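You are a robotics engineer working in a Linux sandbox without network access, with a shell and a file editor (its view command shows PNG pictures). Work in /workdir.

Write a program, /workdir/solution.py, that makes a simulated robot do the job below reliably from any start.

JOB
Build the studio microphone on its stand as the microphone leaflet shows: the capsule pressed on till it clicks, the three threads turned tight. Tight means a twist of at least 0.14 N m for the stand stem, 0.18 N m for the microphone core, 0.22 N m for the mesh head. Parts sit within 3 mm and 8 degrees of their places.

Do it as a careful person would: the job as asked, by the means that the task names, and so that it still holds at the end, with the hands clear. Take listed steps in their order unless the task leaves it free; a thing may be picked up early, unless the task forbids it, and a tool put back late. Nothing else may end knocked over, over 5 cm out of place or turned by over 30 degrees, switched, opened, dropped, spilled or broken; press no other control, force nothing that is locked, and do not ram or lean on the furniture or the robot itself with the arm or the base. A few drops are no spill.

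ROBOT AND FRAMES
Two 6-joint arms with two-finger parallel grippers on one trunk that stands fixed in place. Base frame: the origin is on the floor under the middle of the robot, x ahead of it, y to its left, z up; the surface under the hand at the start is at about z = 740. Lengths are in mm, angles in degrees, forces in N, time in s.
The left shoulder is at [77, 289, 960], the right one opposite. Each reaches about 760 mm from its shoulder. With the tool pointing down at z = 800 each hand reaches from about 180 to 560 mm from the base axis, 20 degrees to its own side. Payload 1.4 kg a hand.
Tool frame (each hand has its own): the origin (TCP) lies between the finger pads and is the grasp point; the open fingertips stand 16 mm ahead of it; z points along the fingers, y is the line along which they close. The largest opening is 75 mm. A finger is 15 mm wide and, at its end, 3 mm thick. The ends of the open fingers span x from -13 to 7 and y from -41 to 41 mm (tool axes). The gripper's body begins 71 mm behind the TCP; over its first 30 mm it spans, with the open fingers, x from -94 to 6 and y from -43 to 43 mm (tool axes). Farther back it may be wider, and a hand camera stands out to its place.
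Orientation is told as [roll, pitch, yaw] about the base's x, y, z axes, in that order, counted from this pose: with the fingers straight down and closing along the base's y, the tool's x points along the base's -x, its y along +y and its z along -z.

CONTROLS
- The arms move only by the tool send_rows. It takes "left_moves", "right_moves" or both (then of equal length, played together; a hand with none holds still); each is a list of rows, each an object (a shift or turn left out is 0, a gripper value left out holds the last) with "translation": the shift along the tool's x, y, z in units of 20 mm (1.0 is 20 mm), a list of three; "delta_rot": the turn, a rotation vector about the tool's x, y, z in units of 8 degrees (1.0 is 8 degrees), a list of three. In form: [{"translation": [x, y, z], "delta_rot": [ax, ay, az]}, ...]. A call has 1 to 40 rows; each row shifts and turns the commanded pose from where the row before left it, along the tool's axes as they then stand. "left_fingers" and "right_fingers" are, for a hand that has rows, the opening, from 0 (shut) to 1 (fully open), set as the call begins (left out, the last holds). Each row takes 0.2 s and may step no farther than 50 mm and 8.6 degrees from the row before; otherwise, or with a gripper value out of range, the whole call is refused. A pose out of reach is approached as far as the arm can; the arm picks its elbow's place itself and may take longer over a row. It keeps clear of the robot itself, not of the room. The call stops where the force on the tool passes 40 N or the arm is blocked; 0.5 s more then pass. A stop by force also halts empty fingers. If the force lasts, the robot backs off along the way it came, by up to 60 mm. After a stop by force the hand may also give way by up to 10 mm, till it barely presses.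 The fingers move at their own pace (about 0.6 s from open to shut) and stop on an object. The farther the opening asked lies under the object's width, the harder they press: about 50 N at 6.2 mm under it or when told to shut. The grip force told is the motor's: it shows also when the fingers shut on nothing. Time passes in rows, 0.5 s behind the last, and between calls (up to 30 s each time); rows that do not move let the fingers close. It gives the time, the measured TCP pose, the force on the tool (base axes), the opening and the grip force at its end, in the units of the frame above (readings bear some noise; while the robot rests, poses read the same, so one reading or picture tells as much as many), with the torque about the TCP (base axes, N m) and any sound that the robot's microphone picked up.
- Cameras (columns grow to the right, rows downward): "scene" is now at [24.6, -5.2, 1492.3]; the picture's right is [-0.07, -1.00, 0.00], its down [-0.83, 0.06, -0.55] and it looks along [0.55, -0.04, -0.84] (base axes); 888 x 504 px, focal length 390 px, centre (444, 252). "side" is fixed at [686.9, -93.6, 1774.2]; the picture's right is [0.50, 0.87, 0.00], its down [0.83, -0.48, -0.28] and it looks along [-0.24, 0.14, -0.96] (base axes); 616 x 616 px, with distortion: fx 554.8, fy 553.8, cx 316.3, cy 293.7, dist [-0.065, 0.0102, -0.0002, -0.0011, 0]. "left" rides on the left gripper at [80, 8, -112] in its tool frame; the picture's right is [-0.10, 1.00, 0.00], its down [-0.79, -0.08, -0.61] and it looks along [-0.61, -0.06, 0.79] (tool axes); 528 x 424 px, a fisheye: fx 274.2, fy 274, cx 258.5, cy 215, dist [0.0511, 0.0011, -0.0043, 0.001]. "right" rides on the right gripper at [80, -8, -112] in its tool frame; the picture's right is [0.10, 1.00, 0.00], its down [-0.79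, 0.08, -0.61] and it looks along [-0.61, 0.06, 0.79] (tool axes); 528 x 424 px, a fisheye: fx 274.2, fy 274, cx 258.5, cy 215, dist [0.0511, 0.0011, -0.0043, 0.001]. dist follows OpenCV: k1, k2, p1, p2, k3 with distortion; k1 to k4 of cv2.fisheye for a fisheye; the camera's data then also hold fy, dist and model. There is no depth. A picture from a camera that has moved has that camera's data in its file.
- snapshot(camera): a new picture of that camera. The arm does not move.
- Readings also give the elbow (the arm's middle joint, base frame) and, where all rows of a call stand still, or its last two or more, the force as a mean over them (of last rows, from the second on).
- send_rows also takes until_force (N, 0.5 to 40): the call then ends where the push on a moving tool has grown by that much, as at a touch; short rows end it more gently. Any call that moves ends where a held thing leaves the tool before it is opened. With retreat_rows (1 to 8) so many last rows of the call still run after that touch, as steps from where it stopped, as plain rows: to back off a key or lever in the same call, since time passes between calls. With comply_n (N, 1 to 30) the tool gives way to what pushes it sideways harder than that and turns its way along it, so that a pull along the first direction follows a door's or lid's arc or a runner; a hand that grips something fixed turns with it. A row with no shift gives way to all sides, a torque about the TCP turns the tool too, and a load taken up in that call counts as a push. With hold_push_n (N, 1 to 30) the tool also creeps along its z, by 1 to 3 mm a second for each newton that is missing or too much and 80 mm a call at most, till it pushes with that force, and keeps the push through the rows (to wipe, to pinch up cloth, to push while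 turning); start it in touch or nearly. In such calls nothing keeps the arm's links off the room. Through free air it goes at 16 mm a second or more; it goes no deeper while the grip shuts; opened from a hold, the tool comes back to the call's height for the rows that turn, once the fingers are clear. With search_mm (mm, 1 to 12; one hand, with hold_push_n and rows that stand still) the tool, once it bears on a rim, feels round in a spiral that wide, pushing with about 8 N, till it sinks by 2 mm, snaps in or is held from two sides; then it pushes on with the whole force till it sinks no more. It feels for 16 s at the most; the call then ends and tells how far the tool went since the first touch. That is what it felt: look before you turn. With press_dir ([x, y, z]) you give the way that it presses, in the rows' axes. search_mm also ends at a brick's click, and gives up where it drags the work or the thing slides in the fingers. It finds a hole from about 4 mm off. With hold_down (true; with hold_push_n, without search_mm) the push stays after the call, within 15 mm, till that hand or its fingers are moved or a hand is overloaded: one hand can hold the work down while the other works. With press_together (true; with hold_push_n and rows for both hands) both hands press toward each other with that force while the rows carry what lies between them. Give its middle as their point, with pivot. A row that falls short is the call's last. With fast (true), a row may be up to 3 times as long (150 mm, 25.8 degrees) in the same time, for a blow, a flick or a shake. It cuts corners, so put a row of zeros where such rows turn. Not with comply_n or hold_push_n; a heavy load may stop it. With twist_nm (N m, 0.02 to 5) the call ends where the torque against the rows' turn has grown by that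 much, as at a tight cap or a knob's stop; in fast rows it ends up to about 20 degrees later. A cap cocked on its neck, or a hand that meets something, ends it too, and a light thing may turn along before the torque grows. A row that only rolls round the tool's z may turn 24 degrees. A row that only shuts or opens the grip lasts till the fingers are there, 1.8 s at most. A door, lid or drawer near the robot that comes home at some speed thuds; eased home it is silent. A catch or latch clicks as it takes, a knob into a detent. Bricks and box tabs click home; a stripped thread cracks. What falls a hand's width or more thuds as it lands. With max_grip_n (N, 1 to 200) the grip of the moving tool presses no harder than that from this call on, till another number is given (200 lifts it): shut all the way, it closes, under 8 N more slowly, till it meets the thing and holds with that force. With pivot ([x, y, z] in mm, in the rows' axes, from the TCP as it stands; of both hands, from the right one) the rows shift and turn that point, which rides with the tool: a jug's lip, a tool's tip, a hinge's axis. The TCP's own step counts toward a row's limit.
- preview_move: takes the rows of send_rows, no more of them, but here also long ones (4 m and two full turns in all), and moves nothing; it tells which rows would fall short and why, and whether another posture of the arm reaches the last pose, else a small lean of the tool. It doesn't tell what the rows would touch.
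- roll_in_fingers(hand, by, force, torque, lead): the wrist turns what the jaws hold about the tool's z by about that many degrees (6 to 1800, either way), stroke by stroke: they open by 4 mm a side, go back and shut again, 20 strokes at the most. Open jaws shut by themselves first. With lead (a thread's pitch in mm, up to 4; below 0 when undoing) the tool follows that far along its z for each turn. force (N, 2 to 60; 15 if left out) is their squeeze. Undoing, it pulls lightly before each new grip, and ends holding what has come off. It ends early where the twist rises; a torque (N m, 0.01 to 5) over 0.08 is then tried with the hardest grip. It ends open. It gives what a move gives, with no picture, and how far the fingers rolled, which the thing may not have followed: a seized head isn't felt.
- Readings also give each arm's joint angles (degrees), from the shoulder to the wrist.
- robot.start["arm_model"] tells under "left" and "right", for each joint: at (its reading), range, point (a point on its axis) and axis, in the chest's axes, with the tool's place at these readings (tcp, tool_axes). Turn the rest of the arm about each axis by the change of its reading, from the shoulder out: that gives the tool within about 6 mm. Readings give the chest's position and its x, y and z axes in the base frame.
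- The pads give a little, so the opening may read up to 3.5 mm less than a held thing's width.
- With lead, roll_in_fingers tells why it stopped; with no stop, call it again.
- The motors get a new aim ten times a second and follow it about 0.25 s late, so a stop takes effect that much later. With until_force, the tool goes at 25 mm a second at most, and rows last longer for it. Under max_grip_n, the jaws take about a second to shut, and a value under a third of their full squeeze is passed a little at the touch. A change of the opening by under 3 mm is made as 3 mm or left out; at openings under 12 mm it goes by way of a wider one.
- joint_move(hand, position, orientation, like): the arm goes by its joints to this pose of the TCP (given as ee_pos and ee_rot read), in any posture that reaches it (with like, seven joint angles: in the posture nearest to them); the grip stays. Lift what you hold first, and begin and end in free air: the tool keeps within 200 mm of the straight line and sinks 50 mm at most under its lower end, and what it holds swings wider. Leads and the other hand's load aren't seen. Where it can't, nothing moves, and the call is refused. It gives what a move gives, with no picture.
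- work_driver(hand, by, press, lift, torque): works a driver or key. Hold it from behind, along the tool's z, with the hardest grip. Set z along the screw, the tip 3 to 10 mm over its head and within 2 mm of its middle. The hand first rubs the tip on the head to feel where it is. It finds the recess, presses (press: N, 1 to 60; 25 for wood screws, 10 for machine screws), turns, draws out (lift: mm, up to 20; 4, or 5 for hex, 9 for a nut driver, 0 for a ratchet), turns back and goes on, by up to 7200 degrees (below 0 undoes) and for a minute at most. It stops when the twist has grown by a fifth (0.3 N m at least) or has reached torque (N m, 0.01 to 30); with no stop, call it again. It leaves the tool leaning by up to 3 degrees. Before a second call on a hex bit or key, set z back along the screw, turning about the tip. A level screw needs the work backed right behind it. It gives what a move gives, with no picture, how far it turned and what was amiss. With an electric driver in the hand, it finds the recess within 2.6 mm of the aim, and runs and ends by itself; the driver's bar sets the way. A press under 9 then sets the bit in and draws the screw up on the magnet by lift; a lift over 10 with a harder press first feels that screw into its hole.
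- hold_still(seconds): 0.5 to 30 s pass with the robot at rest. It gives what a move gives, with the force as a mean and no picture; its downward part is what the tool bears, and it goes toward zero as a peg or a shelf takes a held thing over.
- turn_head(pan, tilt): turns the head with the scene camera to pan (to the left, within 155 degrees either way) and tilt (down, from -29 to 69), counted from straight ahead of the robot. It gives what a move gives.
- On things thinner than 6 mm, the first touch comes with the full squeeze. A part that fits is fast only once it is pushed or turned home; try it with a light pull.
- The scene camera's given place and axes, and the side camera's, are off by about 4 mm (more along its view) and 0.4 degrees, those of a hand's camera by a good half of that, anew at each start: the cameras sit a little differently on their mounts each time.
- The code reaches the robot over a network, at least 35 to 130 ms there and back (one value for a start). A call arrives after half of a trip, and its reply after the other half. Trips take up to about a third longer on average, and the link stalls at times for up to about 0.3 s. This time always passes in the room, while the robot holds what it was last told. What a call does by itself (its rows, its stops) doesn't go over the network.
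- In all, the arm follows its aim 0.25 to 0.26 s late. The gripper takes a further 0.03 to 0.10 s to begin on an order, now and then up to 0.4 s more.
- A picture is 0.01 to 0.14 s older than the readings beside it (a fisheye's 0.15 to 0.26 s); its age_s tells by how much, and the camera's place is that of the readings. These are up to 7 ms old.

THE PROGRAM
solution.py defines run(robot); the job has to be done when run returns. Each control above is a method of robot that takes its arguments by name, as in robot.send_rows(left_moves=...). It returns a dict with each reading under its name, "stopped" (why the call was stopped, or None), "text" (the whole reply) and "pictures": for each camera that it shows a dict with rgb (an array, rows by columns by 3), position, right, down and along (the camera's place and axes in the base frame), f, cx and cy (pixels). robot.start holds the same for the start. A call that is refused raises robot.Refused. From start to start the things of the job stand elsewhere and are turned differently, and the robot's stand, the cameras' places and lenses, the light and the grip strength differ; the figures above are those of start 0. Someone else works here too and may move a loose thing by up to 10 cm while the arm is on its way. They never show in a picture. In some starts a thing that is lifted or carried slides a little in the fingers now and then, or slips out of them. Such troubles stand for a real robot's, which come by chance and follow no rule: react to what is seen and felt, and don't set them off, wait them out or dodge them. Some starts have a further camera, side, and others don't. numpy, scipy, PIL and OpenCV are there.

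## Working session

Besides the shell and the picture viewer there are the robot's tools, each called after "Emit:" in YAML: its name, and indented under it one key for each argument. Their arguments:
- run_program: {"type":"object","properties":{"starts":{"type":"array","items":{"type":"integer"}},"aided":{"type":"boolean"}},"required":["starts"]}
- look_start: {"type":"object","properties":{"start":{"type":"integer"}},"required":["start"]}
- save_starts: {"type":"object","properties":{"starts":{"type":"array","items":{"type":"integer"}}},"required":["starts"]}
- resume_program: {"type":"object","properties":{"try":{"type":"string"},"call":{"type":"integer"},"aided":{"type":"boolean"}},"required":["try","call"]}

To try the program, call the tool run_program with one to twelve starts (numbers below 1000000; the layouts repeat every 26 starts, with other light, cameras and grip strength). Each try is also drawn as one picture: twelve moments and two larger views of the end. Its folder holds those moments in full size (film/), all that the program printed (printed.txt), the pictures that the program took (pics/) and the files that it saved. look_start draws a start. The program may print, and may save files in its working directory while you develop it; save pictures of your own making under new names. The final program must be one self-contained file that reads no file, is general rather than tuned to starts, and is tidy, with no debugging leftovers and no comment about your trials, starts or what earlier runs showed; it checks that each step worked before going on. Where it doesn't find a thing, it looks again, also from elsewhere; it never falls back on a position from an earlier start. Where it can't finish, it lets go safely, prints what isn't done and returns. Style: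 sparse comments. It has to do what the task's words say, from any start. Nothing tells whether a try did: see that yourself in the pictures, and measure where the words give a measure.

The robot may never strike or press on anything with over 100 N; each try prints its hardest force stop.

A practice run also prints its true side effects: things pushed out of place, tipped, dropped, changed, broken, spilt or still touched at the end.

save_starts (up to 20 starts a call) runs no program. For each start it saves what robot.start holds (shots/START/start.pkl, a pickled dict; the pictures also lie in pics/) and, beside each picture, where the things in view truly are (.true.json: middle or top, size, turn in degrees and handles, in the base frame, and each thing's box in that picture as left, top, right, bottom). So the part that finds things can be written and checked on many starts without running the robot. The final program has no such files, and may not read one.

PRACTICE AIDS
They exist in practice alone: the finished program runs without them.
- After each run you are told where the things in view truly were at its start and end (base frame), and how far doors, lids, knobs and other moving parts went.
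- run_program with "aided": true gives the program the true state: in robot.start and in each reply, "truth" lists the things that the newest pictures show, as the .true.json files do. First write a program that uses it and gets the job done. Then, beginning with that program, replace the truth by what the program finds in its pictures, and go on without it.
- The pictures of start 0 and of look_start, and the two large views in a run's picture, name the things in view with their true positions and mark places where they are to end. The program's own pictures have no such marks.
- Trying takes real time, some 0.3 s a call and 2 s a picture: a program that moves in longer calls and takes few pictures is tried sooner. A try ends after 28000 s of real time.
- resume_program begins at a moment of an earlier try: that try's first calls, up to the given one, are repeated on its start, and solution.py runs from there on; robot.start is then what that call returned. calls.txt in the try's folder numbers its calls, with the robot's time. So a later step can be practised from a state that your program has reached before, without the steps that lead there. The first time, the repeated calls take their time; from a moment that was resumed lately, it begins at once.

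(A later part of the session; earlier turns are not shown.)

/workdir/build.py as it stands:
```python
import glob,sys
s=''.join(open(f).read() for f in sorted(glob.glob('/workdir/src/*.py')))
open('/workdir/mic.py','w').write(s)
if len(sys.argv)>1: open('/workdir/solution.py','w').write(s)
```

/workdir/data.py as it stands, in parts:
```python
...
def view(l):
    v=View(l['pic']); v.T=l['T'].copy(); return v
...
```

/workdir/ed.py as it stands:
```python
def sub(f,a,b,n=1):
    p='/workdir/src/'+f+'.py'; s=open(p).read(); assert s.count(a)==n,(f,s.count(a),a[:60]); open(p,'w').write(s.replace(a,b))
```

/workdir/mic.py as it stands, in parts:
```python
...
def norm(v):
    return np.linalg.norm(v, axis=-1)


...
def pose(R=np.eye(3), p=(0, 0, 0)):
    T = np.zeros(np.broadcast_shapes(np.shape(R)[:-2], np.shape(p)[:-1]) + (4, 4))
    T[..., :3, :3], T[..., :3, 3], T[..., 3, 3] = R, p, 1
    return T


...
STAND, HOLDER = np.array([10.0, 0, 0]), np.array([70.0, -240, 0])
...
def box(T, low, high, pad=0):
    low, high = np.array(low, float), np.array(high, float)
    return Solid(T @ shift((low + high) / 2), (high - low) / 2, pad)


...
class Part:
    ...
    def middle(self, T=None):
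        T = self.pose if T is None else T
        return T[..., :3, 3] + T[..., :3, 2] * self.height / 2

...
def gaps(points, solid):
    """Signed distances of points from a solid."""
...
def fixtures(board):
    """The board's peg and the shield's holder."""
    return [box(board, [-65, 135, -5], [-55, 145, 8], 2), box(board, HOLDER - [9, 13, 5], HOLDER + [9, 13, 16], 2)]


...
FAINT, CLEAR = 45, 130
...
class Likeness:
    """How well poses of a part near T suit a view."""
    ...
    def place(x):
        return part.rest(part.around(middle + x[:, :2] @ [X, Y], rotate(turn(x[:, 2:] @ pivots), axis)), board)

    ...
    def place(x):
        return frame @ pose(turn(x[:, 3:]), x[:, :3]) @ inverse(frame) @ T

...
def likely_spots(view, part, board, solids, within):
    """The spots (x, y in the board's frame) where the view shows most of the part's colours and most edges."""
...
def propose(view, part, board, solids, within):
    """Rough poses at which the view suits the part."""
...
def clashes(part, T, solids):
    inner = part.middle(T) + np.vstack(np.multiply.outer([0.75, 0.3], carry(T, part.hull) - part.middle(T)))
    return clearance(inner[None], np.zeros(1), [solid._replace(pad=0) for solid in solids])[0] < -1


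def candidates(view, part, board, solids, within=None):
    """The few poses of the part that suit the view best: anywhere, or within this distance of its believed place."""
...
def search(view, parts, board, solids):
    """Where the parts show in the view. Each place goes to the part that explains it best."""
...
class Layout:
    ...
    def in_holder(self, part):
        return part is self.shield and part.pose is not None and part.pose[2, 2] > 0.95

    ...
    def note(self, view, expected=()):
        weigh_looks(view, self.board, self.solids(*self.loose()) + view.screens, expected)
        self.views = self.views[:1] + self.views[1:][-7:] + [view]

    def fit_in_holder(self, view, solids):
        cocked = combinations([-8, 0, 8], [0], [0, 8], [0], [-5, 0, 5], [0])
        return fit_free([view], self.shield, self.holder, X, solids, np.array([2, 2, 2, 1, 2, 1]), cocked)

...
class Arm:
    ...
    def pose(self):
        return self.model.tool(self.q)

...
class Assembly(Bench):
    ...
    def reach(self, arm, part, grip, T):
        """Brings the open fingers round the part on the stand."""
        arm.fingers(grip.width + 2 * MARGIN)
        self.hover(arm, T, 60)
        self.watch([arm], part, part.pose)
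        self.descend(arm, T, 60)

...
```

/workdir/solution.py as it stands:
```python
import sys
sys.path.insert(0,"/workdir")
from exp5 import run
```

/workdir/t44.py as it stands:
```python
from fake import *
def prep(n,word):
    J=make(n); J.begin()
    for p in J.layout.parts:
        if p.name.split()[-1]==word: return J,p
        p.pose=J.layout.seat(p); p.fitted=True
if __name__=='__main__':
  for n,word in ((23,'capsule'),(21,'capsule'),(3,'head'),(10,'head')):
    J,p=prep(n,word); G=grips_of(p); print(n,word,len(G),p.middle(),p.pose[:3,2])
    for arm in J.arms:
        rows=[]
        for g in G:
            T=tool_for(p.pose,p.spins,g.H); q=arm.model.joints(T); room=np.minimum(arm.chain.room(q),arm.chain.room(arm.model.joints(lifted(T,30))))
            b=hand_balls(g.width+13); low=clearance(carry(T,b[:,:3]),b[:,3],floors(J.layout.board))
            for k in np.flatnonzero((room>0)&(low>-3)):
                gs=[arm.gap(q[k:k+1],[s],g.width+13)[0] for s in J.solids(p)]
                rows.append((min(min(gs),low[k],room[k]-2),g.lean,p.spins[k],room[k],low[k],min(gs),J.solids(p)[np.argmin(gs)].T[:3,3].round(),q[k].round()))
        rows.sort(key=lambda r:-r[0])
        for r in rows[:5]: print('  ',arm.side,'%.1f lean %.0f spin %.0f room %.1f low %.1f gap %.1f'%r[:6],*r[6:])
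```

```bash
cd /workdir; for s in 45 48; do echo == $s; grep -v stroke runs/054_start$s/log.txt | awk 'f||/DONE microphone core/{f=1;print}' | awk '{print} /DONE sleeve/{exit}' | sed 's/anch.*TRUE/TRUE/' | cut -c1-190; done
```

```text
== 45
 463 1022 1567 DONE microphone core TRUE [0. 0. 0.] y144 t0 real 1567
 468 1035 1581 survey head:err [-20.  217.5   4.1] 13deg
 470 1044 1591 confirm sleeve False  err [-1.8 -0.   0.1] 0deg TRUE [677. 163. 776.] y-26 t0
 473 1049 1600 survey sleeve:None head:err [-20.4 217.9   4. ] 13deg
 497 1094 1678 seek sleeve err [  16.1 -218.8    0.1] 0deg
 499 1118 1705 confirm sleeve True e0.77 c-0.61 s135 err [  16.  -219.1    0. ] 0deg TRUE [677. 163. 776.] y-26 t0
 499 1118 1705 plan sleeve right lean 55 w 44 [24.5  0.  25.8] cost 0.0 spin 50 askew 0 None
 502 1127 1717 confirm sleeve True e0.56 c-0.74 s70 err [  16.1 -218.8    0. ] 0deg TRUE [677. 163. 776.] y-26 t0
 508 1146 1729 took sleeve w 44.6 lean 55.3 [28.7  0.  26.2] F 16.6
 509 1148 1733    MOVED mesh head [693.0, -56.0, 775.0] [689.0, -58.0, 809.0]
 510 1152 1738    MOVED mesh head [689.0, -58.0, 809.0] [579.0, -70.0, 955.0]
 513 1157 1746   fit sleeve prior [-2.4 -1.5 83.3] tilt [1.  0.9] -> [-2.5 -1.9 88.4] tilt [1.1 1.8] e 0.55 c 0.15 TRUE [ 98.  233.  -92.5] y-26 t0
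 514 1160 1750    MOVED mesh head [579.0, -70.0, 955.0] [579.0, -68.0, 931.0]
 519 1170 1765   fit sleeve prior [ 1.1 -0.7 67.9] tilt [-0.2  0.1] -> [ 4.1  1.4 66.8] tilt [ 0.2 -0.7] e 0.66 c -0.06 TRUE [ 98.  233.  -92.5] y-26 t0
 525 1182 1782   fit sleeve prior [-1.5  1.3 67.5] tilt [ 0.1 -0.2] -> [-0.2  0.9 67.3] tilt [-2.9 -1.2] e 0.73 c 0.12 TRUE [ 98.  233.  -92.5] y-26 t0
 530 1192 1798   fit sleeve prior [-0.  -2.4 68.1] tilt [-0.3  0.2] -> [-0.6 -1.7 67.9] tilt [0.6 0.6] e 0.68 c 0.09 TRUE [ 98.  233.  -92.5] y-26 t0
 532 1202 1819  felt sleeve 1 [ 0.7 -0.7 -4.3] w 44.6
 532 1202 1819  lower from [ 0.7 -0.7 59.7] tilt [0.1 0.1]
 537 1214 1846  lowered [ 0.7  0.2 58.7] tilt [-0.2 -0.1] effort [ 0.2  0.2 -4.1  0.  -0.1 -0. ]
 539 1214 1850   fit sleeve prior [ 1.4  0.5 60.6] tilt [-0.4 -0.1] -> [ 0.2  0.4 61.2] tilt [1.5 0.4] e 0.68 c -0.05 TRUE [ 98.  233.  -92.5] y-26 t0
 542 1218 1860   fit sleeve prior [ 0.2  0.  66.7] tilt [2.1 0.7] -> [ 0.9  1.4 66.4] tilt [ 0.1 -0.7] e 0.78 c -0.04 TRUE [ 98.  233.  -92.5] y-26 t0
 546 1234 1877  felt sleeve 1 [ 0.2 -0.1 -3.7] w 44.6
 546 1234 1877  lower from [ 0.3 -0.2 60.3] tilt [ 0.2 -0.4]
 550 1245 1895  lowered [ 0.4  0.3 58.7] tilt [ 0.  -0.4] effort [ 0.5  0.1 -5.  -0.  -0.1  0. ]
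 552 1245 1899   fit sleeve prior [ 1.8  0.3 60.6] tilt [-0.2 -0.6] -> [ 1.  -0.5 61.4] tilt [0.  0.9] e 0.66 c 0.03 TRUE [ 98.  233.  -92.5] y-26 t0
 555 1249 1909   fit sleeve prior [-0.8 -0.5 62.5] tilt [0.3 0.9] -> [-0.4  0.2 62.7] tilt [-1.8 -3.8] e 0.67 c 0.12 TRUE [ 98.  233.  -92.5] y-26 t0
 561 1261 1926   fit sleeve prior [ 0.7  0.5 69.1] tilt [-0.1  0.1] -> [ 0.5  2.2 68. ] tilt [2.  1.9] e 0.66 c 0.07 TRUE [ 98.  233.  -92.5] y-26 t0
 565 1277 1946  felt sleeve 1 [-0.6  2.3 -3.8] w 44.6
 565 1277 1946  lower from [-0.3  2.  60.2] tilt [ 0.6 -0.9]
 569 1288 1966  lowered [ 0.1  1.2 58.4] tilt [ 0.3 -1. ] effort [ 0.4 -0.1 -4.9 -0.1 -0.1  0.1]
 571 1288 1970   fit sleeve prior [ 2.3 -0.3 60.1] tilt [-0.1 -1. ] -> [ 1.1  1.2 60.8] tilt [ 0.  -0.8] e 0.68 c -0.05 TRUE [ 98.  233.  -92.5] y-26 t0
 574 1292 1981   fit sleeve prior [ 1.  -0.6 61. ] tilt [ 0.5 -0.4] -> [ 0.5  1.4 61.3] tilt [-1.6 -1.1] e 0.63 c -0.02 TRUE [ 98.  233.  -92.5] y-26 t0
 580 1304 2000   fit sleeve prior [ 0.6 -2.5 69.6] tilt [ 0.  -0.1] -> [-0.2 -1.2 69.2] tilt [-1.5 -1.2] e 0.81 c 0.06 TRUE [ 98.  233.  -92.5] y-26 t0
 583 1318 2016  felt sleeve 1 [-1.   0.7 -3.3] w 44.6
 583 1318 2016  lower from [-0.9  0.4 60.7] tilt [ 0.3 -0.7]
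 587 1328 2033  lowered [-1.3  0.4 58.9] tilt [ 0.4 -0.7] effort [ 1.1  0.3 -5.3 -0.1 -0.1  0. ]
 589 1328 2037   fit sleeve prior [ 1.7 -0.4 60.1] tilt [ 0.2 -0.7] -> [ 1.8 -0.8 60. ] tilt [-0.  -1.6] e 0.73 c -0.00 TRUE [ 98.  233.  -92.5] y-26 t0
 590 1332 2042   TROUBLE the sleeve doesn't enter < put_on fit build run
 590 1332 2042 PRINT Trouble with the sleeve: the sleeve doesn't enter.
 590 1332 2042 withdraw
 592 1337 2049    MOVED mesh head [578.0, -70.0, 929.0] [580.0, -69.0, 958.0]
 595 1347 2058    MOVED mesh head [580.0, -69.0, 958.0] [476.0, -168.0, 818.0]
 597 1349 2061    MOVED mesh head [476.0, -168.0, 818.0] [477.0, -167.0, 783.0]
 609 1371 2088 survey
 611 1380 2098 confirm sleeve True e1.08 c1.88 s367 err [-1.  -1.3  0.1] 0deg TRUE [677. 163. 776.] y-26 t0
 611 1380 2098 plan sleeve left lean 55 w 44 [21.3  0.  23.5] cost 0.0 spin 350 askew 0 None
 614 1386 2104 confirm sleeve True e1.12 c1.84 s334 err [-1.  -1.4  0.1] 0deg TRUE [677. 163. 776.] y-26 t0
 618 1397 2113 took sleeve w 42.1 lean 55.0 [20.8 -0.  23.2] F 19.4
 624 1407 2129   fit sleeve prior [ 1.6  3.4 85. ] tilt [ 0.8 -0. ] -> [ 2.2  3.1 81.7] tilt [-0.5  1. ] e 1.10 c 0.31 TRUE [ 2.   3.  81.5] y-50 t0
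 630 1420 2147   fit sleeve prior [-0.1  0.  63.7] tilt [ 0.4 -0.1] -> [-1.6  0.8 65.2] tilt [-4.2  3. ] e 0.98 c 0.17 TRUE [ 0.   0.  62.5] y-50 t1
 635 1430 2165   fit sleeve prior [ 0.6  0.6 68.4] tilt [-0.4  0.3] -> [ 0.7  0.6 68.3] tilt [-0.1  0.5] e 0.91 c 0.53 TRUE [ 2.  -1.  65.5] y-50 t6
 639 1446 2185  felt sleeve 1 [  1.5   1.4 -10.1] w 42.1
 639 1446 2185  lower from [ 1.6  1.4 53.9] tilt [ 0.3 -0.1]
 671 1518 2330  lowered [-0.6  1.6  0.9] tilt [ 0.1 -0.2] effort [ 1.  -0.9 -5.3  0.  -0.   0. ]
 673 1518 2334   fit sleeve prior [-0.3  0.6  1.6] tilt [-0.2 -0.4] -> [ 0.6 -0.1 -0.2] tilt [ 0.3 -1. ] e 1.12 c 1.26 TRUE [1.  0.  0.5] y-47 t1
 679 1528 2351   fit sleeve prior [0. 0. 0.] tilt [0. 0.] -> [0.  0.2 1.7] tilt [0.6 0.4] e 1.01 c 1.89 TRUE [ 0.   1.  -0.5] y-47 t0
 679 1528 2351 DONE sleeve TRUE [ 0.   1.  -0.5] y-47 t0 real 2351
== 48
 328  719 1145 DONE microphone core TRUE [0. 0. 0.] y148 t0 real 1145
 333  732 1159 survey
 335  744 1172 confirm sleeve True e0.55 c1.21 s156 err [-1.9  3.4  2.3] 79deg TRUE [410.  81. 776.] y-123 t0
 335  744 1174 plan sleeve right lean 60 w 44 [21.9  0.  22.3] cost 0.0 spin 0 askew 0 None
 340  758 1186 confirm sleeve False  err [-1.9  3.4  2.3] 79deg TRUE [410.  81. 776.] y-123 t0
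 343  765 1197 survey sleeve:None
 367  811 1264 seek sleeve err [-0.9  2.9  2.1] 79deg
 369  832 1278 confirm sleeve True e0.54 c1.26 s155 err [-1.3  3.2  2.1] 79deg TRUE [410.  81. 776.] y-123 t0
 369  832 1280 plan sleeve right lean 60 w 44 [21.9  0.  22.3] cost 0.0 spin 355 askew 0 None
 373  845 1292 confirm sleeve True e0.46 c0.21 s45 err [-1.5  3.1  1.9] 80deg TRUE [410.  81. 776.] y-123 t0
 378  859 1306 took sleeve w 43.6 lean 60.1 [21.1 -0.  24.2] F 17.1
 383  871 1326   fit sleeve prior [-2.7 -1.6 85.5] tilt [0.6 0.4] -> [-1.5 -0.1 79. ] tilt [15.   7.7] e 0.49 c 0.22 TRUE [-4.  -2.  79.5] y-49 t78
 389  885 1352   fit sleeve prior [ 3.3 -2.3 70.1] tilt [-0.9 -0.3] -> [ 2.4 -2.  66.1] tilt [-4.5 -2.6] e 0.46 c 0.01 TRUE [ 1.  -3.  70.5] y-60 t96
 395  898 1379   fit sleeve prior [-0.4 -0.7 65.7] tilt [0.1 0.3] -> [-7.3 -4.7 64.2] tilt [0.7 0.6] e 0.48 c 0.23 TRUE [-2.  -1.  70.5] y-57 t90
 401  910 1400   fit sleeve prior [-1.1 -1.8 64.3] tilt [0.6 0.3] -> [-3.8 -4.5 64.2] tilt [0.8 0.4] e 0.51 c 0.12 TRUE [ 4.   2.  70.5] y-56 t90
 409  943 1449  felt sleeve 4 [ 1.2 -2.3  0. ] w 43.2
 409  943 1449  lower from [ 1.1 -2.4 64. ] tilt [-0.3 -0.3]
 413  954 1475  lowered [ 0.9 -0.2 63. ] tilt [-0.4 -0.4] effort [ 0.2  0.1 -4.7 -0.   0.   0. ]
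 415  954 1479   fit sleeve prior [ 0.1  0.8 64.8] tilt [-0.7 -0.4] -> [11.1  6.4 70.6] tilt [9.6 5.5] e 0.38 c 0.42 TRUE [ 9.   7.  70.5] y-57 t87
 418  957 1489   fit sleeve prior [11.2  8.1 70.5] tilt [9.3 5.3] -> [14.3  6.8 66.9] tilt [-0.9 -2.5] e 0.49 c 0.38 TRUE [ 9.   7.  70.5] y-57 t87
 422  964 1501   fit sleeve prior [-0.1  1.8 65.9] tilt [ 0.2 -0. ] -> [ 0.1 -1.1 68.6] tilt [7.4 0.6] e 0.56 c 0.32 TRUE [-4.   1.  70.5] y-56 t85
 428  976 1524   fit sleeve prior [ 1.2  3.1 68.8] tilt [-0.6 -0.1] -> [-1.1  4.  69.2] tilt [ 2.9 -0.7] e 0.53 c 0.37 TRUE [-3.   4.  70.5] y-59 t92
 434  988 1546   fit sleeve prior [ 5.9 -6.1 69.7] tilt [-0.3  0. ] -> [ 7.8 -5.2 69.2] tilt [-10.1  -2.8] e 0.50 c 0.28 TRUE [ 3.  -4.  69.5] y-62 t95
 442 1023 1600  felt sleeve 4 [0.7 3.1 3.2] w 43.2
 442 1023 1600  lower from [ 0.6  2.6 67.2] tilt [-0.3 -1.1]
 447 1037 1621  lowered [-1.7  4.3 66.1] tilt [-0.3 -0.5] effort [-0.2 -0.  -3.8 -0.1  0.  -0.2]
 449 1037 1627   fit sleeve prior [-3.9  7.8 65.9] tilt [-0.7 -0.5] -> [-6.2  5.6 64.2] tilt [-0.2 -0.6] e 0.45 c 0.59 TRUE [-9.   8.  67.5] y-46 t86
 452 1041 1640   fit sleeve prior [-9.   6.4 63.8] tilt [0.6 0.1] -> [-8.4  5.  64. ] tilt [0.6 0.2] e 0.50 c 0.52 TRUE [-11.    8.   67.5] y-45 t85
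 458 1053 1672   fit sleeve prior [-2.   1.4 66.3] tilt [0.2 0. ] -> [-1.   1.  64.6] tilt [-0.2 -0.6] e 0.41 c 0.34 TRUE [-4.   3.  70.5] y-46 t85
 464 1065 1694   fit sleeve prior [ 0.5 -2.8 65.3] tilt [0.  0.6] -> [-0.9 -1.8 76.9] tilt [-2.2 -1.4] e 0.33 c 0.87 TRUE [-2.  -1.  70.5] y-46 t84
 464 1065 1694   TROUBLE the sleeve doesn't show in the hand as it should < gauge line_up put_on fit build run
 464 1065 1694 PRINT Trouble with the sleeve: the sleeve doesn't show in the hand as it should.
 464 1065 1694 withdraw
 483 1104 1742 survey sleeve:err [ 7.5 -6.3 -0. ] 0deg ring:err [ 7.7 -7.2  0.5] 0deg capsule:err [ 7.  -5.7 -0.2] 0deg head:err [ 6.6 -5.9 -0.5] 0deg
 485 1114 1755 confirm sleeve True e1.11 c1.89 s378 err [ 3.5 -6.1 -0. ] 0deg TRUE [ 379. -174.  776.] y-56 t0
 485 1114 1757 plan sleeve right lean 25 w 44 [13.8  0.  30.5] cost 0.0 spin 20 askew 0 None
 487 1121 1767 confirm sleeve True e1.01 c1.11 s299 err [ 3.4 -6.1 -0. ] 0deg TRUE [ 379. -174.  776.] y-56 t0
 490 1129 1775 took sleeve w 42.2 lean 25.0 [13.5  0.  30.6] F 16.1
 495 1140 1796   fit sleeve prior [-2.4  0.4 90.2] tilt [-0.   0.3] -> [ 0.4  2.3 92.3] tilt [0.4 0.7] e 0.89 c 0.73 TRUE [-3.   5.  93.5] y-46 t0
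 501 1152 1812   fit sleeve prior [ 0.1  2.2 68.1] tilt [-0.   0.3] -> [-1.2  1.4 69.1] tilt [-0.3 -0. ] e 0.85 c 0.94 TRUE [-3.   3.  67.5] y-46 t1
 504 1156 1819   fit sleeve prior [-1.1  2.3 68.2] tilt [-0.4  0.2] -> [-0.9  2.4 68. ] tilt [-0.2  0.1] e 0.97 c 0.89 TRUE [-2.   1.  67.5] y-46 t1
 507 1169 1833  felt sleeve 1 [-0.5 -0.7 -4.6] w 42.2
 507 1169 1833  lower from [-0.3 -0.6 59.4] tilt [0.5 0.3]
 518 1185 1857  lowered [ 1.9 -1.6  0.3] tilt [-0.3  0.2] effort [-0.2  0.5 -0.5  0.  -0.  -0. ]
 520 1185 1861   fit sleeve prior [0.3 0.9 0.3] tilt [-0.6  0.5] -> [ 0.5  1.1 -0.5] tilt [0.4 1.3] e 1.24 c 1.93 TRUE [-1.   0.  -0.5] y-46 t1
 526 1194 1875   fit sleeve prior [0. 0. 0.] tilt [0. 0.] -> [ 0.5  0.2 -0.2] tilt [1.1 1.5] e 1.11 c 1.51 TRUE [ 0.   0.  -0.5] y-47 t0
 526 1194 1875 DONE sleeve TRUE [ 0.   0.  -0.5] y-47 t0 real 1875
```

```bash
cd /workdir; cat fake.py
```

```text
"""Planning-only dry run with perfect kinematics and stubbed vision."""
from dev import *
import mic,json,glob,traceback,multiprocessing as mp,os
def layout_truth(s):
    tr={}
    for f in glob.glob('/workdir/shots/%d/pics/*.true.json'%s): tr.update({t['name']:t for t in json.load(open(f))['things']})
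    return tr
class Refused(Exception): pass
class Fake:
    Refused=Refused
    def __init__(s,n):
        s.start=pickle.load(open('/workdir/shots/%d/start.pkl'%n,'rb')); s.T={}; s.w={'left':75,'right':75}; s.t=0; s.width=0; s.calls=0
        for h in s.w: s.T[h]=pose(Rotation.from_euler("xyz",s.start[h+"_ee_rot"],degrees=True).as_matrix()@TOOL_DOWN,s.start[h+'_ee_pos'])
    def reply(s):
        r={'stopped':None,'heard':'snap','time':s.t}; s.calls+=1
        for h,T in s.T.items(): r[h+'_ee_pos']=T[:3,3]; r[h+'_ee_rot']=Rotation.from_matrix(T[:3,:3]@TOOL_DOWN).as_euler('xyz',degrees=True); r[h+'_gripper_width']=s.w[h]
        return r
    def joint_move(s,hand,position,orientation): s.T[hand]=pose(TOOL_DOWN,position); s.t+=1; return s.reply()
    def send_rows(s,**k):
        for h in s.T:
            for row in k.get(h+'_moves',[]):
                assert norm(np.array(row['translation']))<=2.5 and norm(np.array(row['delta_rot']))<=8.6/8
                s.T[h]=s.T[h]@pose(turn(np.array(row['delta_rot'])*8),np.array(row['translation'])*20); s.t+=.2
            if h+'_fingers' in k: s.w[h]=k[h+'_fingers']*75 or s.width-1
        s.t+=.6; return s.reply()
mic.FRICTION=np.zeros(6)+1e-9
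class Dry(Assembly):
    def begin(s):
        for a in s.arms: a.go_home()
        s.layout=L=Layout(s.board)
        for p in L.parts[:-1]: p.pose=p.rest(s.poses[p.name](p)[None],s.board)[0]; p.doubt=1
        L.confirm=lambda p,v:setattr(p,'doubt',0) or True; L.note=lambda v:None; L.base.doubt=.5
        s.sweep(2)
    def survey(s):
        for a in s.arms: s.park(a)
        for p in s.layout.loose():
            if p.pose is None: raise RuntimeError('lost '+p.name)
    def look(s,a): return None
    def watch(s,*a): return None,None
    def gauge(s,arm): return arm.held_pose
    def face(s,arm,*a,**k):
        ok=Assembly.face(s,arm,*a,**k)
        if not ok: s.txt+=' NOFACE'
        return ok
    def inspect(s,arm,part):
        s.attend(arm,part,part.height/2); part.pose=s.layout.seat(part); return 0,0
    def stroke(s,arm,part,way,pace):
        arm.effort=lambda:np.r_[0,0,0,0,0,-.5*(part.turned>1085)]
        if part.turned==0: s.txt+=' S%.0f'%(len(way)*2.5)
        return Assembly.stroke(s,arm,part,way,pace)
    def pick(s,part,m):
        s.txt+=' %s%.0f/%.0f'%(m.arm.side[0],m.grip.lean,m.grip.width)+('a%.0f'%angle_between(m.askew[:3,2],m.grip.H[:3,2]))*bool(abs(m.askew[1,2])>.01)+('' if m.target is None else '>%s'%'LU'[int(m.target[2,2]>.9)])
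        w=m.arm.way_out; m.arm.fingers(m.grip.width+13); n=len(w(tool_for(m.start,m.spin,m.askew),45,s.obstacles(m.arm))); s.txt+='W%d'%n*(n<17)
        return Assembly.pick(s,part,m)
    def fit(s,part,f):
        s.txt+='\n   '+part.name.split()[-1]+':'; t=time.process_time()
        try: Assembly.fit(s,part,f)
        except Trouble as e:
            s.txt+=' FAILED'; part.pose=s.layout.seat(part); part.fitted=True
        s.txt+=' (%.0fs)'%(time.process_time()-t)
_sq=Arm.squeeze
def sq(a,f,w): a.robot.width=w; _sq(a,f,w)
Arm.squeeze=sq
Arm.lean=lambda a,q,f,t=0:np.zeros(6)
CUR=[]
def _pr(*a): CUR[-1].txt+=' [%s @%s]'%(sys.exc_info()[1],'<'.join(f.name for f in traceback.extract_tb(sys.exc_info()[2])[::-1][:4]))
mic.print=_pr
mic.anchor=lambda *a:np.zeros(3)
def make(n,jit=0):
    rng=np.random.default_rng(n); tr=layout_truth(n%26); J=Dry(Fake(n%26)); J.txt=''; CUR.append(J)
    J.board=shift(np.round(np.array(tr['pop shield']['centre'])+[-72,240,0],-1)*[1,1,0]+[0,0,752])
    J.poses={k:(lambda p,k=k,sg=rng.choice([1,-1]):truth_pose(p,tr[NAMES[k]],sg,J.board)) for k in NAMES}
    for a in J.arms: a.model.x[:9]=rng.normal(size=9)*a.model.SPREAD[:9]*.8
    return J
def one(a):
    n,only=a; J=make(n)
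    try:
        if only:
            J.begin(); steps=J.screw,J.seat_down,J.screw,J.seat_down,J.seat_down,J.press,J.screw,J.seat_down
            for p,f in zip(J.layout.parts,steps):
                if p.name.split()[-1] in only: J.survey(); J.fit(p,f)
                else: p.pose=J.layout.seat(p); p.fitted=True
        else: J.build([])
        J.withdraw()
    except Trouble as e: J.txt+=' END[%s]'%e
    except Exception: J.txt+=traceback.format_exc()[-500:]
    return '== %d base %s t%.0f'%(n,J.layout.base.pose[:2,3],J.robot.t)+J.txt.replace('\n   ',' | ')
if __name__=='__main__':
    with mp.Pool(2) as P:
        for r in P.imap(one,[(n,sys.argv[2:]) for n in eval(sys.argv[1])]): print(r,flush=True)
```

```bash
cd /workdir; cp -r src old/src_054; cat > t61.py <<'E'
import glob,re,collections,numpy as np
C=collections.defaultdict(list); G=collections.defaultdict(list)
for f in sorted(glob.glob('runs/04[35]_*/log.txt')+glob.glob('runs/05[24]_*/log.txt')):
    for l in open(f):
        m=re.search(r'confirm (.*) (True|False) e(\S+) c(\S+) s(\S+) err \[(.*?)\] (\d+)deg',l)
        if m:
            e=np.array(m[6].split(),float); good=np.linalg.norm(e)<12 and (int(m[7])<45)
            C[m[1],good].append((float(m[3]),float(m[4]),float(m[5])))
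            if not good and '46' not in f or good and m[2]=='False': print(f[5:16],l[:120].rstrip())
        m=re.search(r'fit (.*) prior.* e (\S+) c (\S+) anch',l)
        if m: G[m[1]].append((float(m[2]),float(m[3])))
np.set_printoptions(precision=2,suppress=True,linewidth=200)
for k,v in sorted(C.items()): print(k,len(v),*[np.percentile(np.array(v)[:,i],[0,5,25,50]) for i in range(3)])
for k,v in sorted(G.items()): print(k,len(v),*[np.percentile(np.array(v)[:,i],[0,2,10,50]) for i in range(2)])
E
python3 t61.py; ls t*.py | tail -25 | xargs grep -l -E "survey|search\(" 
```

```text
045_start14  205  448  619 confirm microphone core True e0.74 c0.93 s239 err [-1.6  0.   0.3] 57deg TRUE [402. -49. 772.] y97 t94
045_start14  210  461  634 confirm microphone core True e0.74 c0.60 s153 err [-1.6  0.4  0.3] 57deg TRUE [402. -49. 772.] y97 t94
045_start21  223  485  717 confirm microphone core True e0.97 c1.29 s359 err [-0.1  0.7  0.2] 47deg TRUE [409.  16. 772.] y-22 t94
045_start21  228  498  735 confirm microphone core True e0.88 c0.79 s246 err [-0.1  0.6  0.4] 47deg TRUE [409.  16. 772.] y-22 t94
045_start5/  224  495  667 confirm microphone core True e0.61 c0.64 s181 err [-2.7  0.1  0.7] 71deg TRUE [ 483. -266.  772.] y124 t9
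045_start5/  226  502  679 confirm microphone core True e0.63 c0.47 s173 err [-2.6 -0.1  0.4] 70deg TRUE [ 483. -266.  772.] y124 t9
045_start5/  521 1192 1777 confirm mesh head False e0.05 c-1.87 s-163 err [80.   3.   0.3] 2deg TRUE [ 491. -204.  775.] y-164 t0
052_start32   22   68  161 confirm stand stem False e0.06 c-1.70 s-78 err [61.6 26.9  0.1] 33deg TRUE [371. 226. 764.] y123 t90
052_start34  190  423  656 confirm rubber damper False e0.26 c-2.02 s-28 err [-27.7  73.2   0.3] 2deg TRUE [371.  98. 757.] y62 t0
052_start42  205  481  767 confirm microphone core True e0.74 c0.15 s228 err [0.9 0.4 0.6] 50deg TRUE [ 269. -107.  767.] y117 t81
052_start42  208  489  776 confirm microphone core True e0.60 c0.69 s174 err [1.  0.2 0.5] 51deg TRUE [ 269. -107.  767.] y117 t81
054_start29  490 1014 1630 confirm capsule False e0.00 c-2.09 s-76 err [-22.6  46.4  -0.2] 0deg TRUE [ 464. -135.  762.] y-124 t0
054_start45  499 1118 1705 confirm sleeve True e0.77 c-0.61 s135 err [  16.  -219.1    0. ] 0deg TRUE [677. 163. 776.] y-26 t0
054_start45  502 1127 1717 confirm sleeve True e0.56 c-0.74 s70 err [  16.1 -218.8    0. ] 0deg TRUE [677. 163. 776.] y-26 t0
054_start48  335  744 1172 confirm sleeve True e0.55 c1.21 s156 err [-1.9  3.4  2.3] 79deg TRUE [410.  81. 776.] y-123 t0
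054_start48  369  832 1278 confirm sleeve True e0.54 c1.26 s155 err [-1.3  3.2  2.1] 79deg TRUE [410.  81. 776.] y-123 t0
054_start48  373  845 1292 confirm sleeve True e0.46 c0.21 s45 err [-1.5  3.1  1.9] 80deg TRUE [410.  81. 776.] y-123 t0
054_start50  212  469  832 confirm microphone core False e0.12 c-0.63 s-96 err [-217.6  -97.    30.5] 92deg TRUE [554. 147. 772.] y-
('capsule', np.False_) 1 [0. 0. 0. 0.] [-2.09 -2.09 -2.09 -2.09] [-76. -76. -76. -76.]
('capsule', True) 48 [0.96 0.97 1.02 1.09] [0.2  0.35 0.92 1.1 ] [ 87.   130.05 146.75 162.  ]
('mesh head', np.False_) 1 [0.05 0.05 0.05 0.05] [-1.87 -1.87 -1.87 -1.87] [-163. -163. -163. -163.]
('mesh head', True) 48 [0.55 0.67 0.74 0.8 ] [-0.1   0.49  0.73  1.02] [115.  145.9 200.5 238.5]
('microphone core', False) 9 [0.12 0.31 0.61 0.74] [-0.63 -0.32  0.47  0.64] [-96.    3.6 173.  181. ]
('microphone core', True) 52 [0.6  0.64 0.73 0.78] [0.05 0.5  0.66 0.78] [173.   196.25 228.   262.5 ]
('rubber damper', np.False_) 1 [0.26 0.26 0.26 0.26] [-2.02 -2.02 -2.02 -2.02] [-28. -28. -28. -28.]
('rubber damper', True) 49 [0.96 1.04 1.17 1.21] [1.65 1.69 1.81 1.96] [116. 139. 189. 206.]
('sleeve', np.False_) 37 [0.21 0.24 0.28 0.36] [-0.76 -0.74 -0.02  0.58] [-13.    5.6  32.   58. ]
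('sleeve', True) 54 [0.84 0.91 1.02 1.1 ] [-0.46  0.38  0.98  1.53] [183.   233.6  282.25 338.  ]
('stand stem', np.False_) 3 [0.06 0.14 0.44 0.83] [-1.7  -1.49 -0.64  0.43] [-78.  -57.4  25.  128. ]
('stand stem', True) 85 [0.5  0.67 0.78 0.84] [-0.04  0.46  0.68  0.84] [ 75.   97.2 124.  140. ]
('trim ring', True) 44 [0.85 0.95 1.01 1.07] [1.5  1.55 1.72 1.95] [169.  201.3 239.  268. ]
capsule 119 [0.75 0.76 0.84 0.96] [-1.38 -1.31 -1.09  0.29]
mesh head 132 [0.59 0.64 0.69 0.79] [-0.12 -0.05  0.35  0.84]
microphone core 182 [0.06 0.1  0.59 0.68] [-1.74 -1.71  0.01  0.6 ]
pop shield 191 [0.79 0.8  0.86 0.95] [-0.29 -0.02  0.    1.11]
rubber damper 148 [0.86 0.91 1.   1.11] [-1.5  -1.11 -0.73  1.33]
sleeve 153 [0.33 0.45 0.66 0.99] [-1.02 -0.61 -0.37  0.38]
stand stem 145 [0.07 0.48 0.64 0.8 ] [-1.58 -0.32 -0.18  0.34]
trim ring 129 [0.75 0.76 0.83 1.01] [-0.23 -0.01  0.14  0.91]
t47.py
t58.py
t61.py
```

```bash
cd /workdir; nproc; cat ed.py; cat > e1.py <<'E'
from ed import sub
sub('10_geometry','''        """Degrees left to the nearest joint limit or to the stretched elbow."""
        room = np.minimum(q - self.LIMITS[:, 0], self.LIMITS[:, 1] - q).min(-1)
        return np.nan_to_num(np.minimum(room, (q[..., 2] + 68) / 2), nan=-90)
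''','''        """Degrees left to a joint limit or to the stretched elbow. The fourth joint stops sooner at a long reach."""
        room = np.minimum(q - self.LIMITS[:, 0], self.LIMITS[:, 1] - q).min(-1)
        fourth = -q[..., 3] - 3 - 0.08 * np.maximum(q[..., 1], 0) - 0.002 * np.minimum(q[..., 2], 0) ** 2
        return np.nan_to_num(np.min([room, fourth, (q[..., 2] + 68) / 2], 0), nan=-90)
''')
sub('40_arm','''            q = q[np.minimum.accumulate(self.chain.room(q)) > 0.5]
''','''            room = self.chain.room(q)
            q = q[np.minimum.accumulate(room) > np.clip(room[0] - 0.3, -2, 0.5)]
''')
sub('35_room','''def fixtures(board):
    """The board's peg and the shield's holder."""
    return [box(board, [-65, 135, -5], [-55, 145, 8], 2), box(board, HOLDER - [9, 13, 5], HOLDER + [9, 13, 16], 2)]


def keep_out(board):
    """The space that the robot's own stand and other people's things take up round the work place."""
    return [box(pose(), [-400, -470, 0], [172, 470, 866], 8),
''','''def keep_out(board):
    """The space that the robot's own stand, the board's peg and other people's things take up."""
    return [box(pose(), [-400, -470, 0], [172, 470, 866], 8), box(board, [-65, 135, -5], [-55, 145, 8], 2),
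''')
sub('37_sight','''        """The fixtures and all parts but the given ones."""
        parts = [part for part in [self.base] + self.parts if part.pose is not None and part not in without]
        return fixtures(self.board) + [solid for part in parts for solid in part.solids(pad=part.doubt)]
''','''        """The shield's holder and all parts but the given ones."""
        parts = [part for part in [self.base] + self.parts if part.pose is not None and part not in without]
        holder = box(self.board, HOLDER - [9, 13, 5], HOLDER + [9, 13, 16], 2)
        return [holder] + [solid for part in parts for solid in part.solids(pad=part.doubt)]
''')
sub('37_sight','''def likely_spots(view, part, board, solids, within):''','''def likely_spots(view, part, board, solids, point):''')
sub('37_sight','''    near = norm(centres - part.middle()) < within if within else norm(centres - view.eye) < view.range
''','''    near = norm(centres - view.eye) < view.range if point is None else norm(centres - point) < 25
''')
sub('37_sight','''def propose(view, part, board, solids, within):
    """Rough poses at which the view suits the part."""
    spots, found = likely_spots(view, part, board, solids, within), []
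''','''def propose(view, part, board, solids, point):
    """Rough poses at which the view suits the part."""
    spots, found = likely_spots(view, part, board, solids, point), []
''')
sub('37_sight','''def candidates(view, part, board, solids, within=None):
    """The few poses of the part that suit the view best: anywhere, or within this distance of its believed place."""
''','''def candidates(view, part, board, solids, point=None):
    """The few poses of the part that suit the view best: at its believed place, and anywhere or near the point."""
''')
sub('37_sight','''    starts = propose(view, part, board, solids, within) + [part.pose] * bool(within)
''','''    starts = propose(view, part, board, solids, point) + [part.pose] * (part.pose is not None)
''')
sub('37_sight','''    """Where the parts show in the view. Each place goes to the part that explains it best."""
    pending, chosen = {part: candidates(view, part, board, solids) for part in parts}, []
    while any(pending.values()):
        best = max((finds[0] for finds in pending.values() if finds), key=lambda find: find.score)
''','''    """Where the parts show in the view. Each place goes to the part that explains it best, or was there before."""
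    def merit(find):
        stays = find.part.pose is not None and norm(find.part.middle(find.pose) - find.part.middle()) < 12
        return find.score * (1.7 if stays and find.score > FAINT else 1)

    pending, chosen = {part: candidates(view, part, board, solids) for part in parts}, []
    while any(pending.values()):
        best = max(itertools.chain(*pending.values()), key=merit)
''')
sub('37_sight','''            chosen.append(pending.pop(part)[0])
''','''            del pending[part]
            chosen.append(best)
''')
sub('37_sight','''        """Places all loose parts by one picture from the head."""
''','''        """Places the loose parts by one picture from the head, but for those believed to be hidden from it."""
''')
sub('37_sight','''        for find in search(view, self.loose(), self.board, self.solids(*self.loose()) + view.screens):
''','''        fixed = self.solids(*self.loose())
        parts = [part for part in self.loose() if part.pose is None or Likeness(view, part, part.pose, fixed).seen > 0.6]
        for find in search(view, parts, self.board, self.solids(*parts)):
''')
sub('37_sight','''    def loose(self):
''','''    def others(self, part):
        """The other loose parts whose places are known."""
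        return [other for other in self.loose() if other is not part and other.pose is not None]

    def loose(self):
''')
sub('37_sight','''        others = [solid for other in self.loose() if other is not part and other.pose is not None for solid in other.solids()]
''','''        others = [solid for other in self.others(part) for solid in other.solids()]
''')
sub('37_sight','''    def confirm(self, part, view):
        """Refines the part's pose and its neighbours' by a close view. False where the part isn't there."""
        self.note(view, part.solids())
        solids = self.solids(part) + view.screens
        if self.in_holder(part):
            return self.fit_in_holder(view, solids).edges > 0.45
        finds = candidates(view, part, self.board, solids, 25)
''','''    def mistaken(self, find, view):
        """Whether another loose part explains the find's place clearly better. That part is then placed there."""
        part = find.part
        rivals = [rival for other in self.loose() if other is not part for rival in candidates(
            view, other, self.board, self.solids(part, other) + view.screens, part.middle(find.pose))[:1]]
        rivals = [rival for rival in rivals if rival.score > 1.25 * find.score and rival.edges > 0.55
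                  and clashes(part, find.pose, rival.part.solids(rival.pose))]
        for rival in sorted(rivals, key=lambda rival: rival.score)[-1:]:
            rival.part.pose, rival.part.doubt = rival.pose, 4
        return bool(rivals)

    def confirm(self, part, view):
        """Refines the part's pose and its neighbours' by a close view. False where the part isn't there."""
        self.note(view, part.solids())
        if self.in_holder(part):
            return self.fit_in_holder(view, self.solids(part) + view.screens).edges > 0.45
        for other in self.others(part):
            if other.doubt > 2 and gaps(part.middle(), max(other.solids(), key=lambda solid: np.prod(solid.half))) < 0:
                other.pose = None
        solids = self.solids(part) + view.screens
        finds = candidates(view, part, self.board, solids, part.middle())
''')
sub('37_sight','''        if here.edges < 0.45 or here.colour < -1.1:
            return False
''','''        if here.edges < 0.45 or here.colour < -1.1 or here.colour < 1 and self.mistaken(here, view):
            return False
''')
sub('37_sight','''        for other in self.loose():
            if other is not part and other.pose is not None and norm(other.middle() - part.middle()) < 150:
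''','''        for other in self.others(part):
            if norm(other.middle() - part.middle()) < 150:
''')
sub('37_sight','''            if other.doubt > 2 and gaps(part.middle(), max(other.solids(), key=lambda solid: np.prod(solid.half))) < 0:
''','''            if other.doubt > 2 and clashes(part, part.pose, other.solids(pad=0)):
''')
sub('37_sight','other.solids(pad=0)','other.solids()')
E
python3 e1.py; python3 build.py; grep -n "fixtures\|within" src/*.py | head; export OMP_NUM_THREADS=1 OPENBLAS_NUM_THREADS=1; (timeout 3000 python3 fake.py 'range(26)' > fake_new.txt 2>&1 &) ; sleep 200; cat fake_new.txt
```

```text
2
def sub(f,a,b,n=1):
    p='/workdir/src/'+f+'.py'; s=open(p).read(); assert s.count(a)==n,(f,s.count(a),a[:60]); open(p,'w').write(s.replace(a,b))
src/40_arm.py:199:    def settle(self, target, within=0.6, rounds=3, tip=np.eye(4)):
src/40_arm.py:204:            if norm(miss[:2]) < within and abs(miss[2]) < 0.7 + within and norm(miss[3:]) < 1:
src/40_arm.py:331:        """Joint waypoints, from T on, that draw the hand clear within the plane of its pads, upward if it can."""
src/50_grasp.py:66:    """Tool poses raised within the plane of the pads."""
src/50_grasp.py:120:    """Poses, upright and lying, at free spots of the board within easy reach."""
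== 0 base [480. -70.] t1065 | stem: l60/24 S222 (5s) | damper: r25/34 (5s) | core: l-50/35>U l55/35 S208 (12s) | sleeve: l-40/44>L r60/44W7 (14s) | ring: l35/46 (5s) | capsule: r25/25 (8s) | head: r25/45 S138 (8s) | shield: r70/14 (7s)
== 1 base [480.  30.] t1068 | stem: l-105/24>L l60/24 S218 (13s) | damper: l25/34 (5s) | core: l55/35 S148 (7s) | sleeve: l25/44 (6s) | ring: l25/46 (4s) | capsule: l25/25 (8s) | head: l40/45 S128 (8s) | shield: r70/14 (7s)
== 2 base [430.  30.] t1024 | stem: l-75/24>L r60/24 S222 (15s) | damper: r50/34 (6s) | core: l60/35 S222 (9s) | sleeve: l25/44 (6s) | ring: r25/46 (5s) | capsule: l25/25 (9s) | head: l50/45 S142 (9s) | shield: r70/14 (7s)
== 3 base [530.  30.] t1151 | stem: l-85/24>L l60/24 S132 (9s) | damper: l25/34 (3s) | core: l60/35 S112 (6s) | sleeve: l60/44 (8s) | ring: r50/46 (4s) | capsule: r50/25 (8s) | head: r135/45>L l60/45 S112 (17s) | shield: r70/14 (6s)
== 4 base [480.  30.] t1106 | stem: l-75/24>L l60/24 S222 (13s) | damper: r35/34 (4s) | core: l-100/35>L l60/35 S138 (9s) | sleeve: l35/44 (6s) | ring: l25/46 (5s) | capsule: r50/25 (8s) | head: r55/45 S128 (8s) | shield: r70/14 (7s)
== 5 base [480. -70.] t1069 | stem: l60/24W2 S222 (5s) | damper: r25/34 (4s) | core: r95/35>L r60/35 S172 (12s) | sleeve: l-40/44>U r25/44 (16s) | ring: r25/46 (4s) | capsule: r25/25 (8s) | head: r45/45 S128 (7s) | shield: r70/14 (7s)
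```

```bash
cd /workdir; cat t47.py | head -50; cat dev.py | head -70; ls runs/054_start45/pics | head -8; cat runs/054_start45/pics/$(ls runs/054_start45/pics | grep json | tail -1)  | head -c 700
```

```text
from t44 import *
J,p=prep(23,'capsule'); J.survey(); J.find(p)
m=plan_move(p,grips_of(p),J.arms,J.entry_costs(p,grips_of(p)).min(-1),J.layout.board,J.solids(p),[])
arm=m.arm; T=tool_for(m.start,m.spin,m.askew); arm.fingers(m.grip.width+13); O=J.obstacles(arm)
w=arm.way_out(T,45,O); print(m.grip.lean,m.spin,len(w)); print(arm.gap(w,O)); print(arm.chain.room(w)); print(arm.model.tool(w)[[0,-1],:3,3])
def why(q): 
    g=[arm.gap(q[None],[s])[0] for s in O]; return [(round(g[k],1),O[k].T[:3,3].round().tolist()) for k in np.argsort(g)[:3]]
print(why(w[0]),why(w[-1]))
for q in arm._escape(w[-1],O): print('esc',q,why(q))
for q in arm._raised(w[-1]): print('rai',q,why(q))
import sys,pickle,time
sys.path.insert(0,'/workdir')
from mic import *
np.set_printoptions(precision=1,suppress=True,linewidth=200)
def truth(r):
    t=r.get('truth') or []
    if isinstance(t,dict): t=t['things']
    return {x['name']:x for x in t}
NAMES={'stand base':'microphone stand base','stand stem':'stand stem','rubber damper':'rubber damper','microphone core':'microphone core','sleeve':'microphone sleeve','trim ring':'trim ring','capsule':'microphone capsule','mesh head':'mesh head','pop shield':'pop shield'}
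def truth_pose(part,t,sign=1,board=None):
    ax=about(Z,t['yaw']+90*sign)@about(Y,t['tilt'])@Z
    if board is not None and 5<t['tilt']<55:
        d=np.array(t['centre'][:2])-board[:2,3]; k=(BOARD_HALF-np.abs(d)).argmin()
        ax=np.sin(np.radians(t['tilt']))*np.eye(3)[k]*np.sign(d[k])+np.cos(np.radians(t['tilt']))*Z
    return part.around(np.array(t['centre'],float),ax)
def terr(part,T,t,off=0):
    """middle error, axis error (sign of heading unknown for lying parts)"""
    d=part.middle(T)-np.array(t['centre'])-off; a=T[:3,2]
    if t['tilt']<55: e=abs(angle_between(a*(np.sign(a[2]) if part.either_way else 1),Z)-t['tilt'])
    else:
        C=[about(Z,t['yaw']+90*s)@about(Y,t['tilt'])@Z for s in(1,-1)]
        e=min(angle_between(a*sg,c) for c in C for sg in((1,-1) if part.either_way else (1,)))
    return d,e
000_left.json
000_left.png
000_right.json
000_right.png
000_scene.json
000_scene.png
000_side.json
000_side.png
{"position": [459.9, -132.9, 1020.2], "right": [-0.4892, 0.8695, -0.0681], "down": [0.0988, 0.1329, 0.9862], "along": [0.8666, 0.4757, -0.1509], "f": 274.2, "cx": 258.5, "cy": 215.0, "fy": 274.0, "dist": [0.0511, 0.0011, -0.0043, 0.001], "model": "fisheye", "age_s": 0.172}
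```

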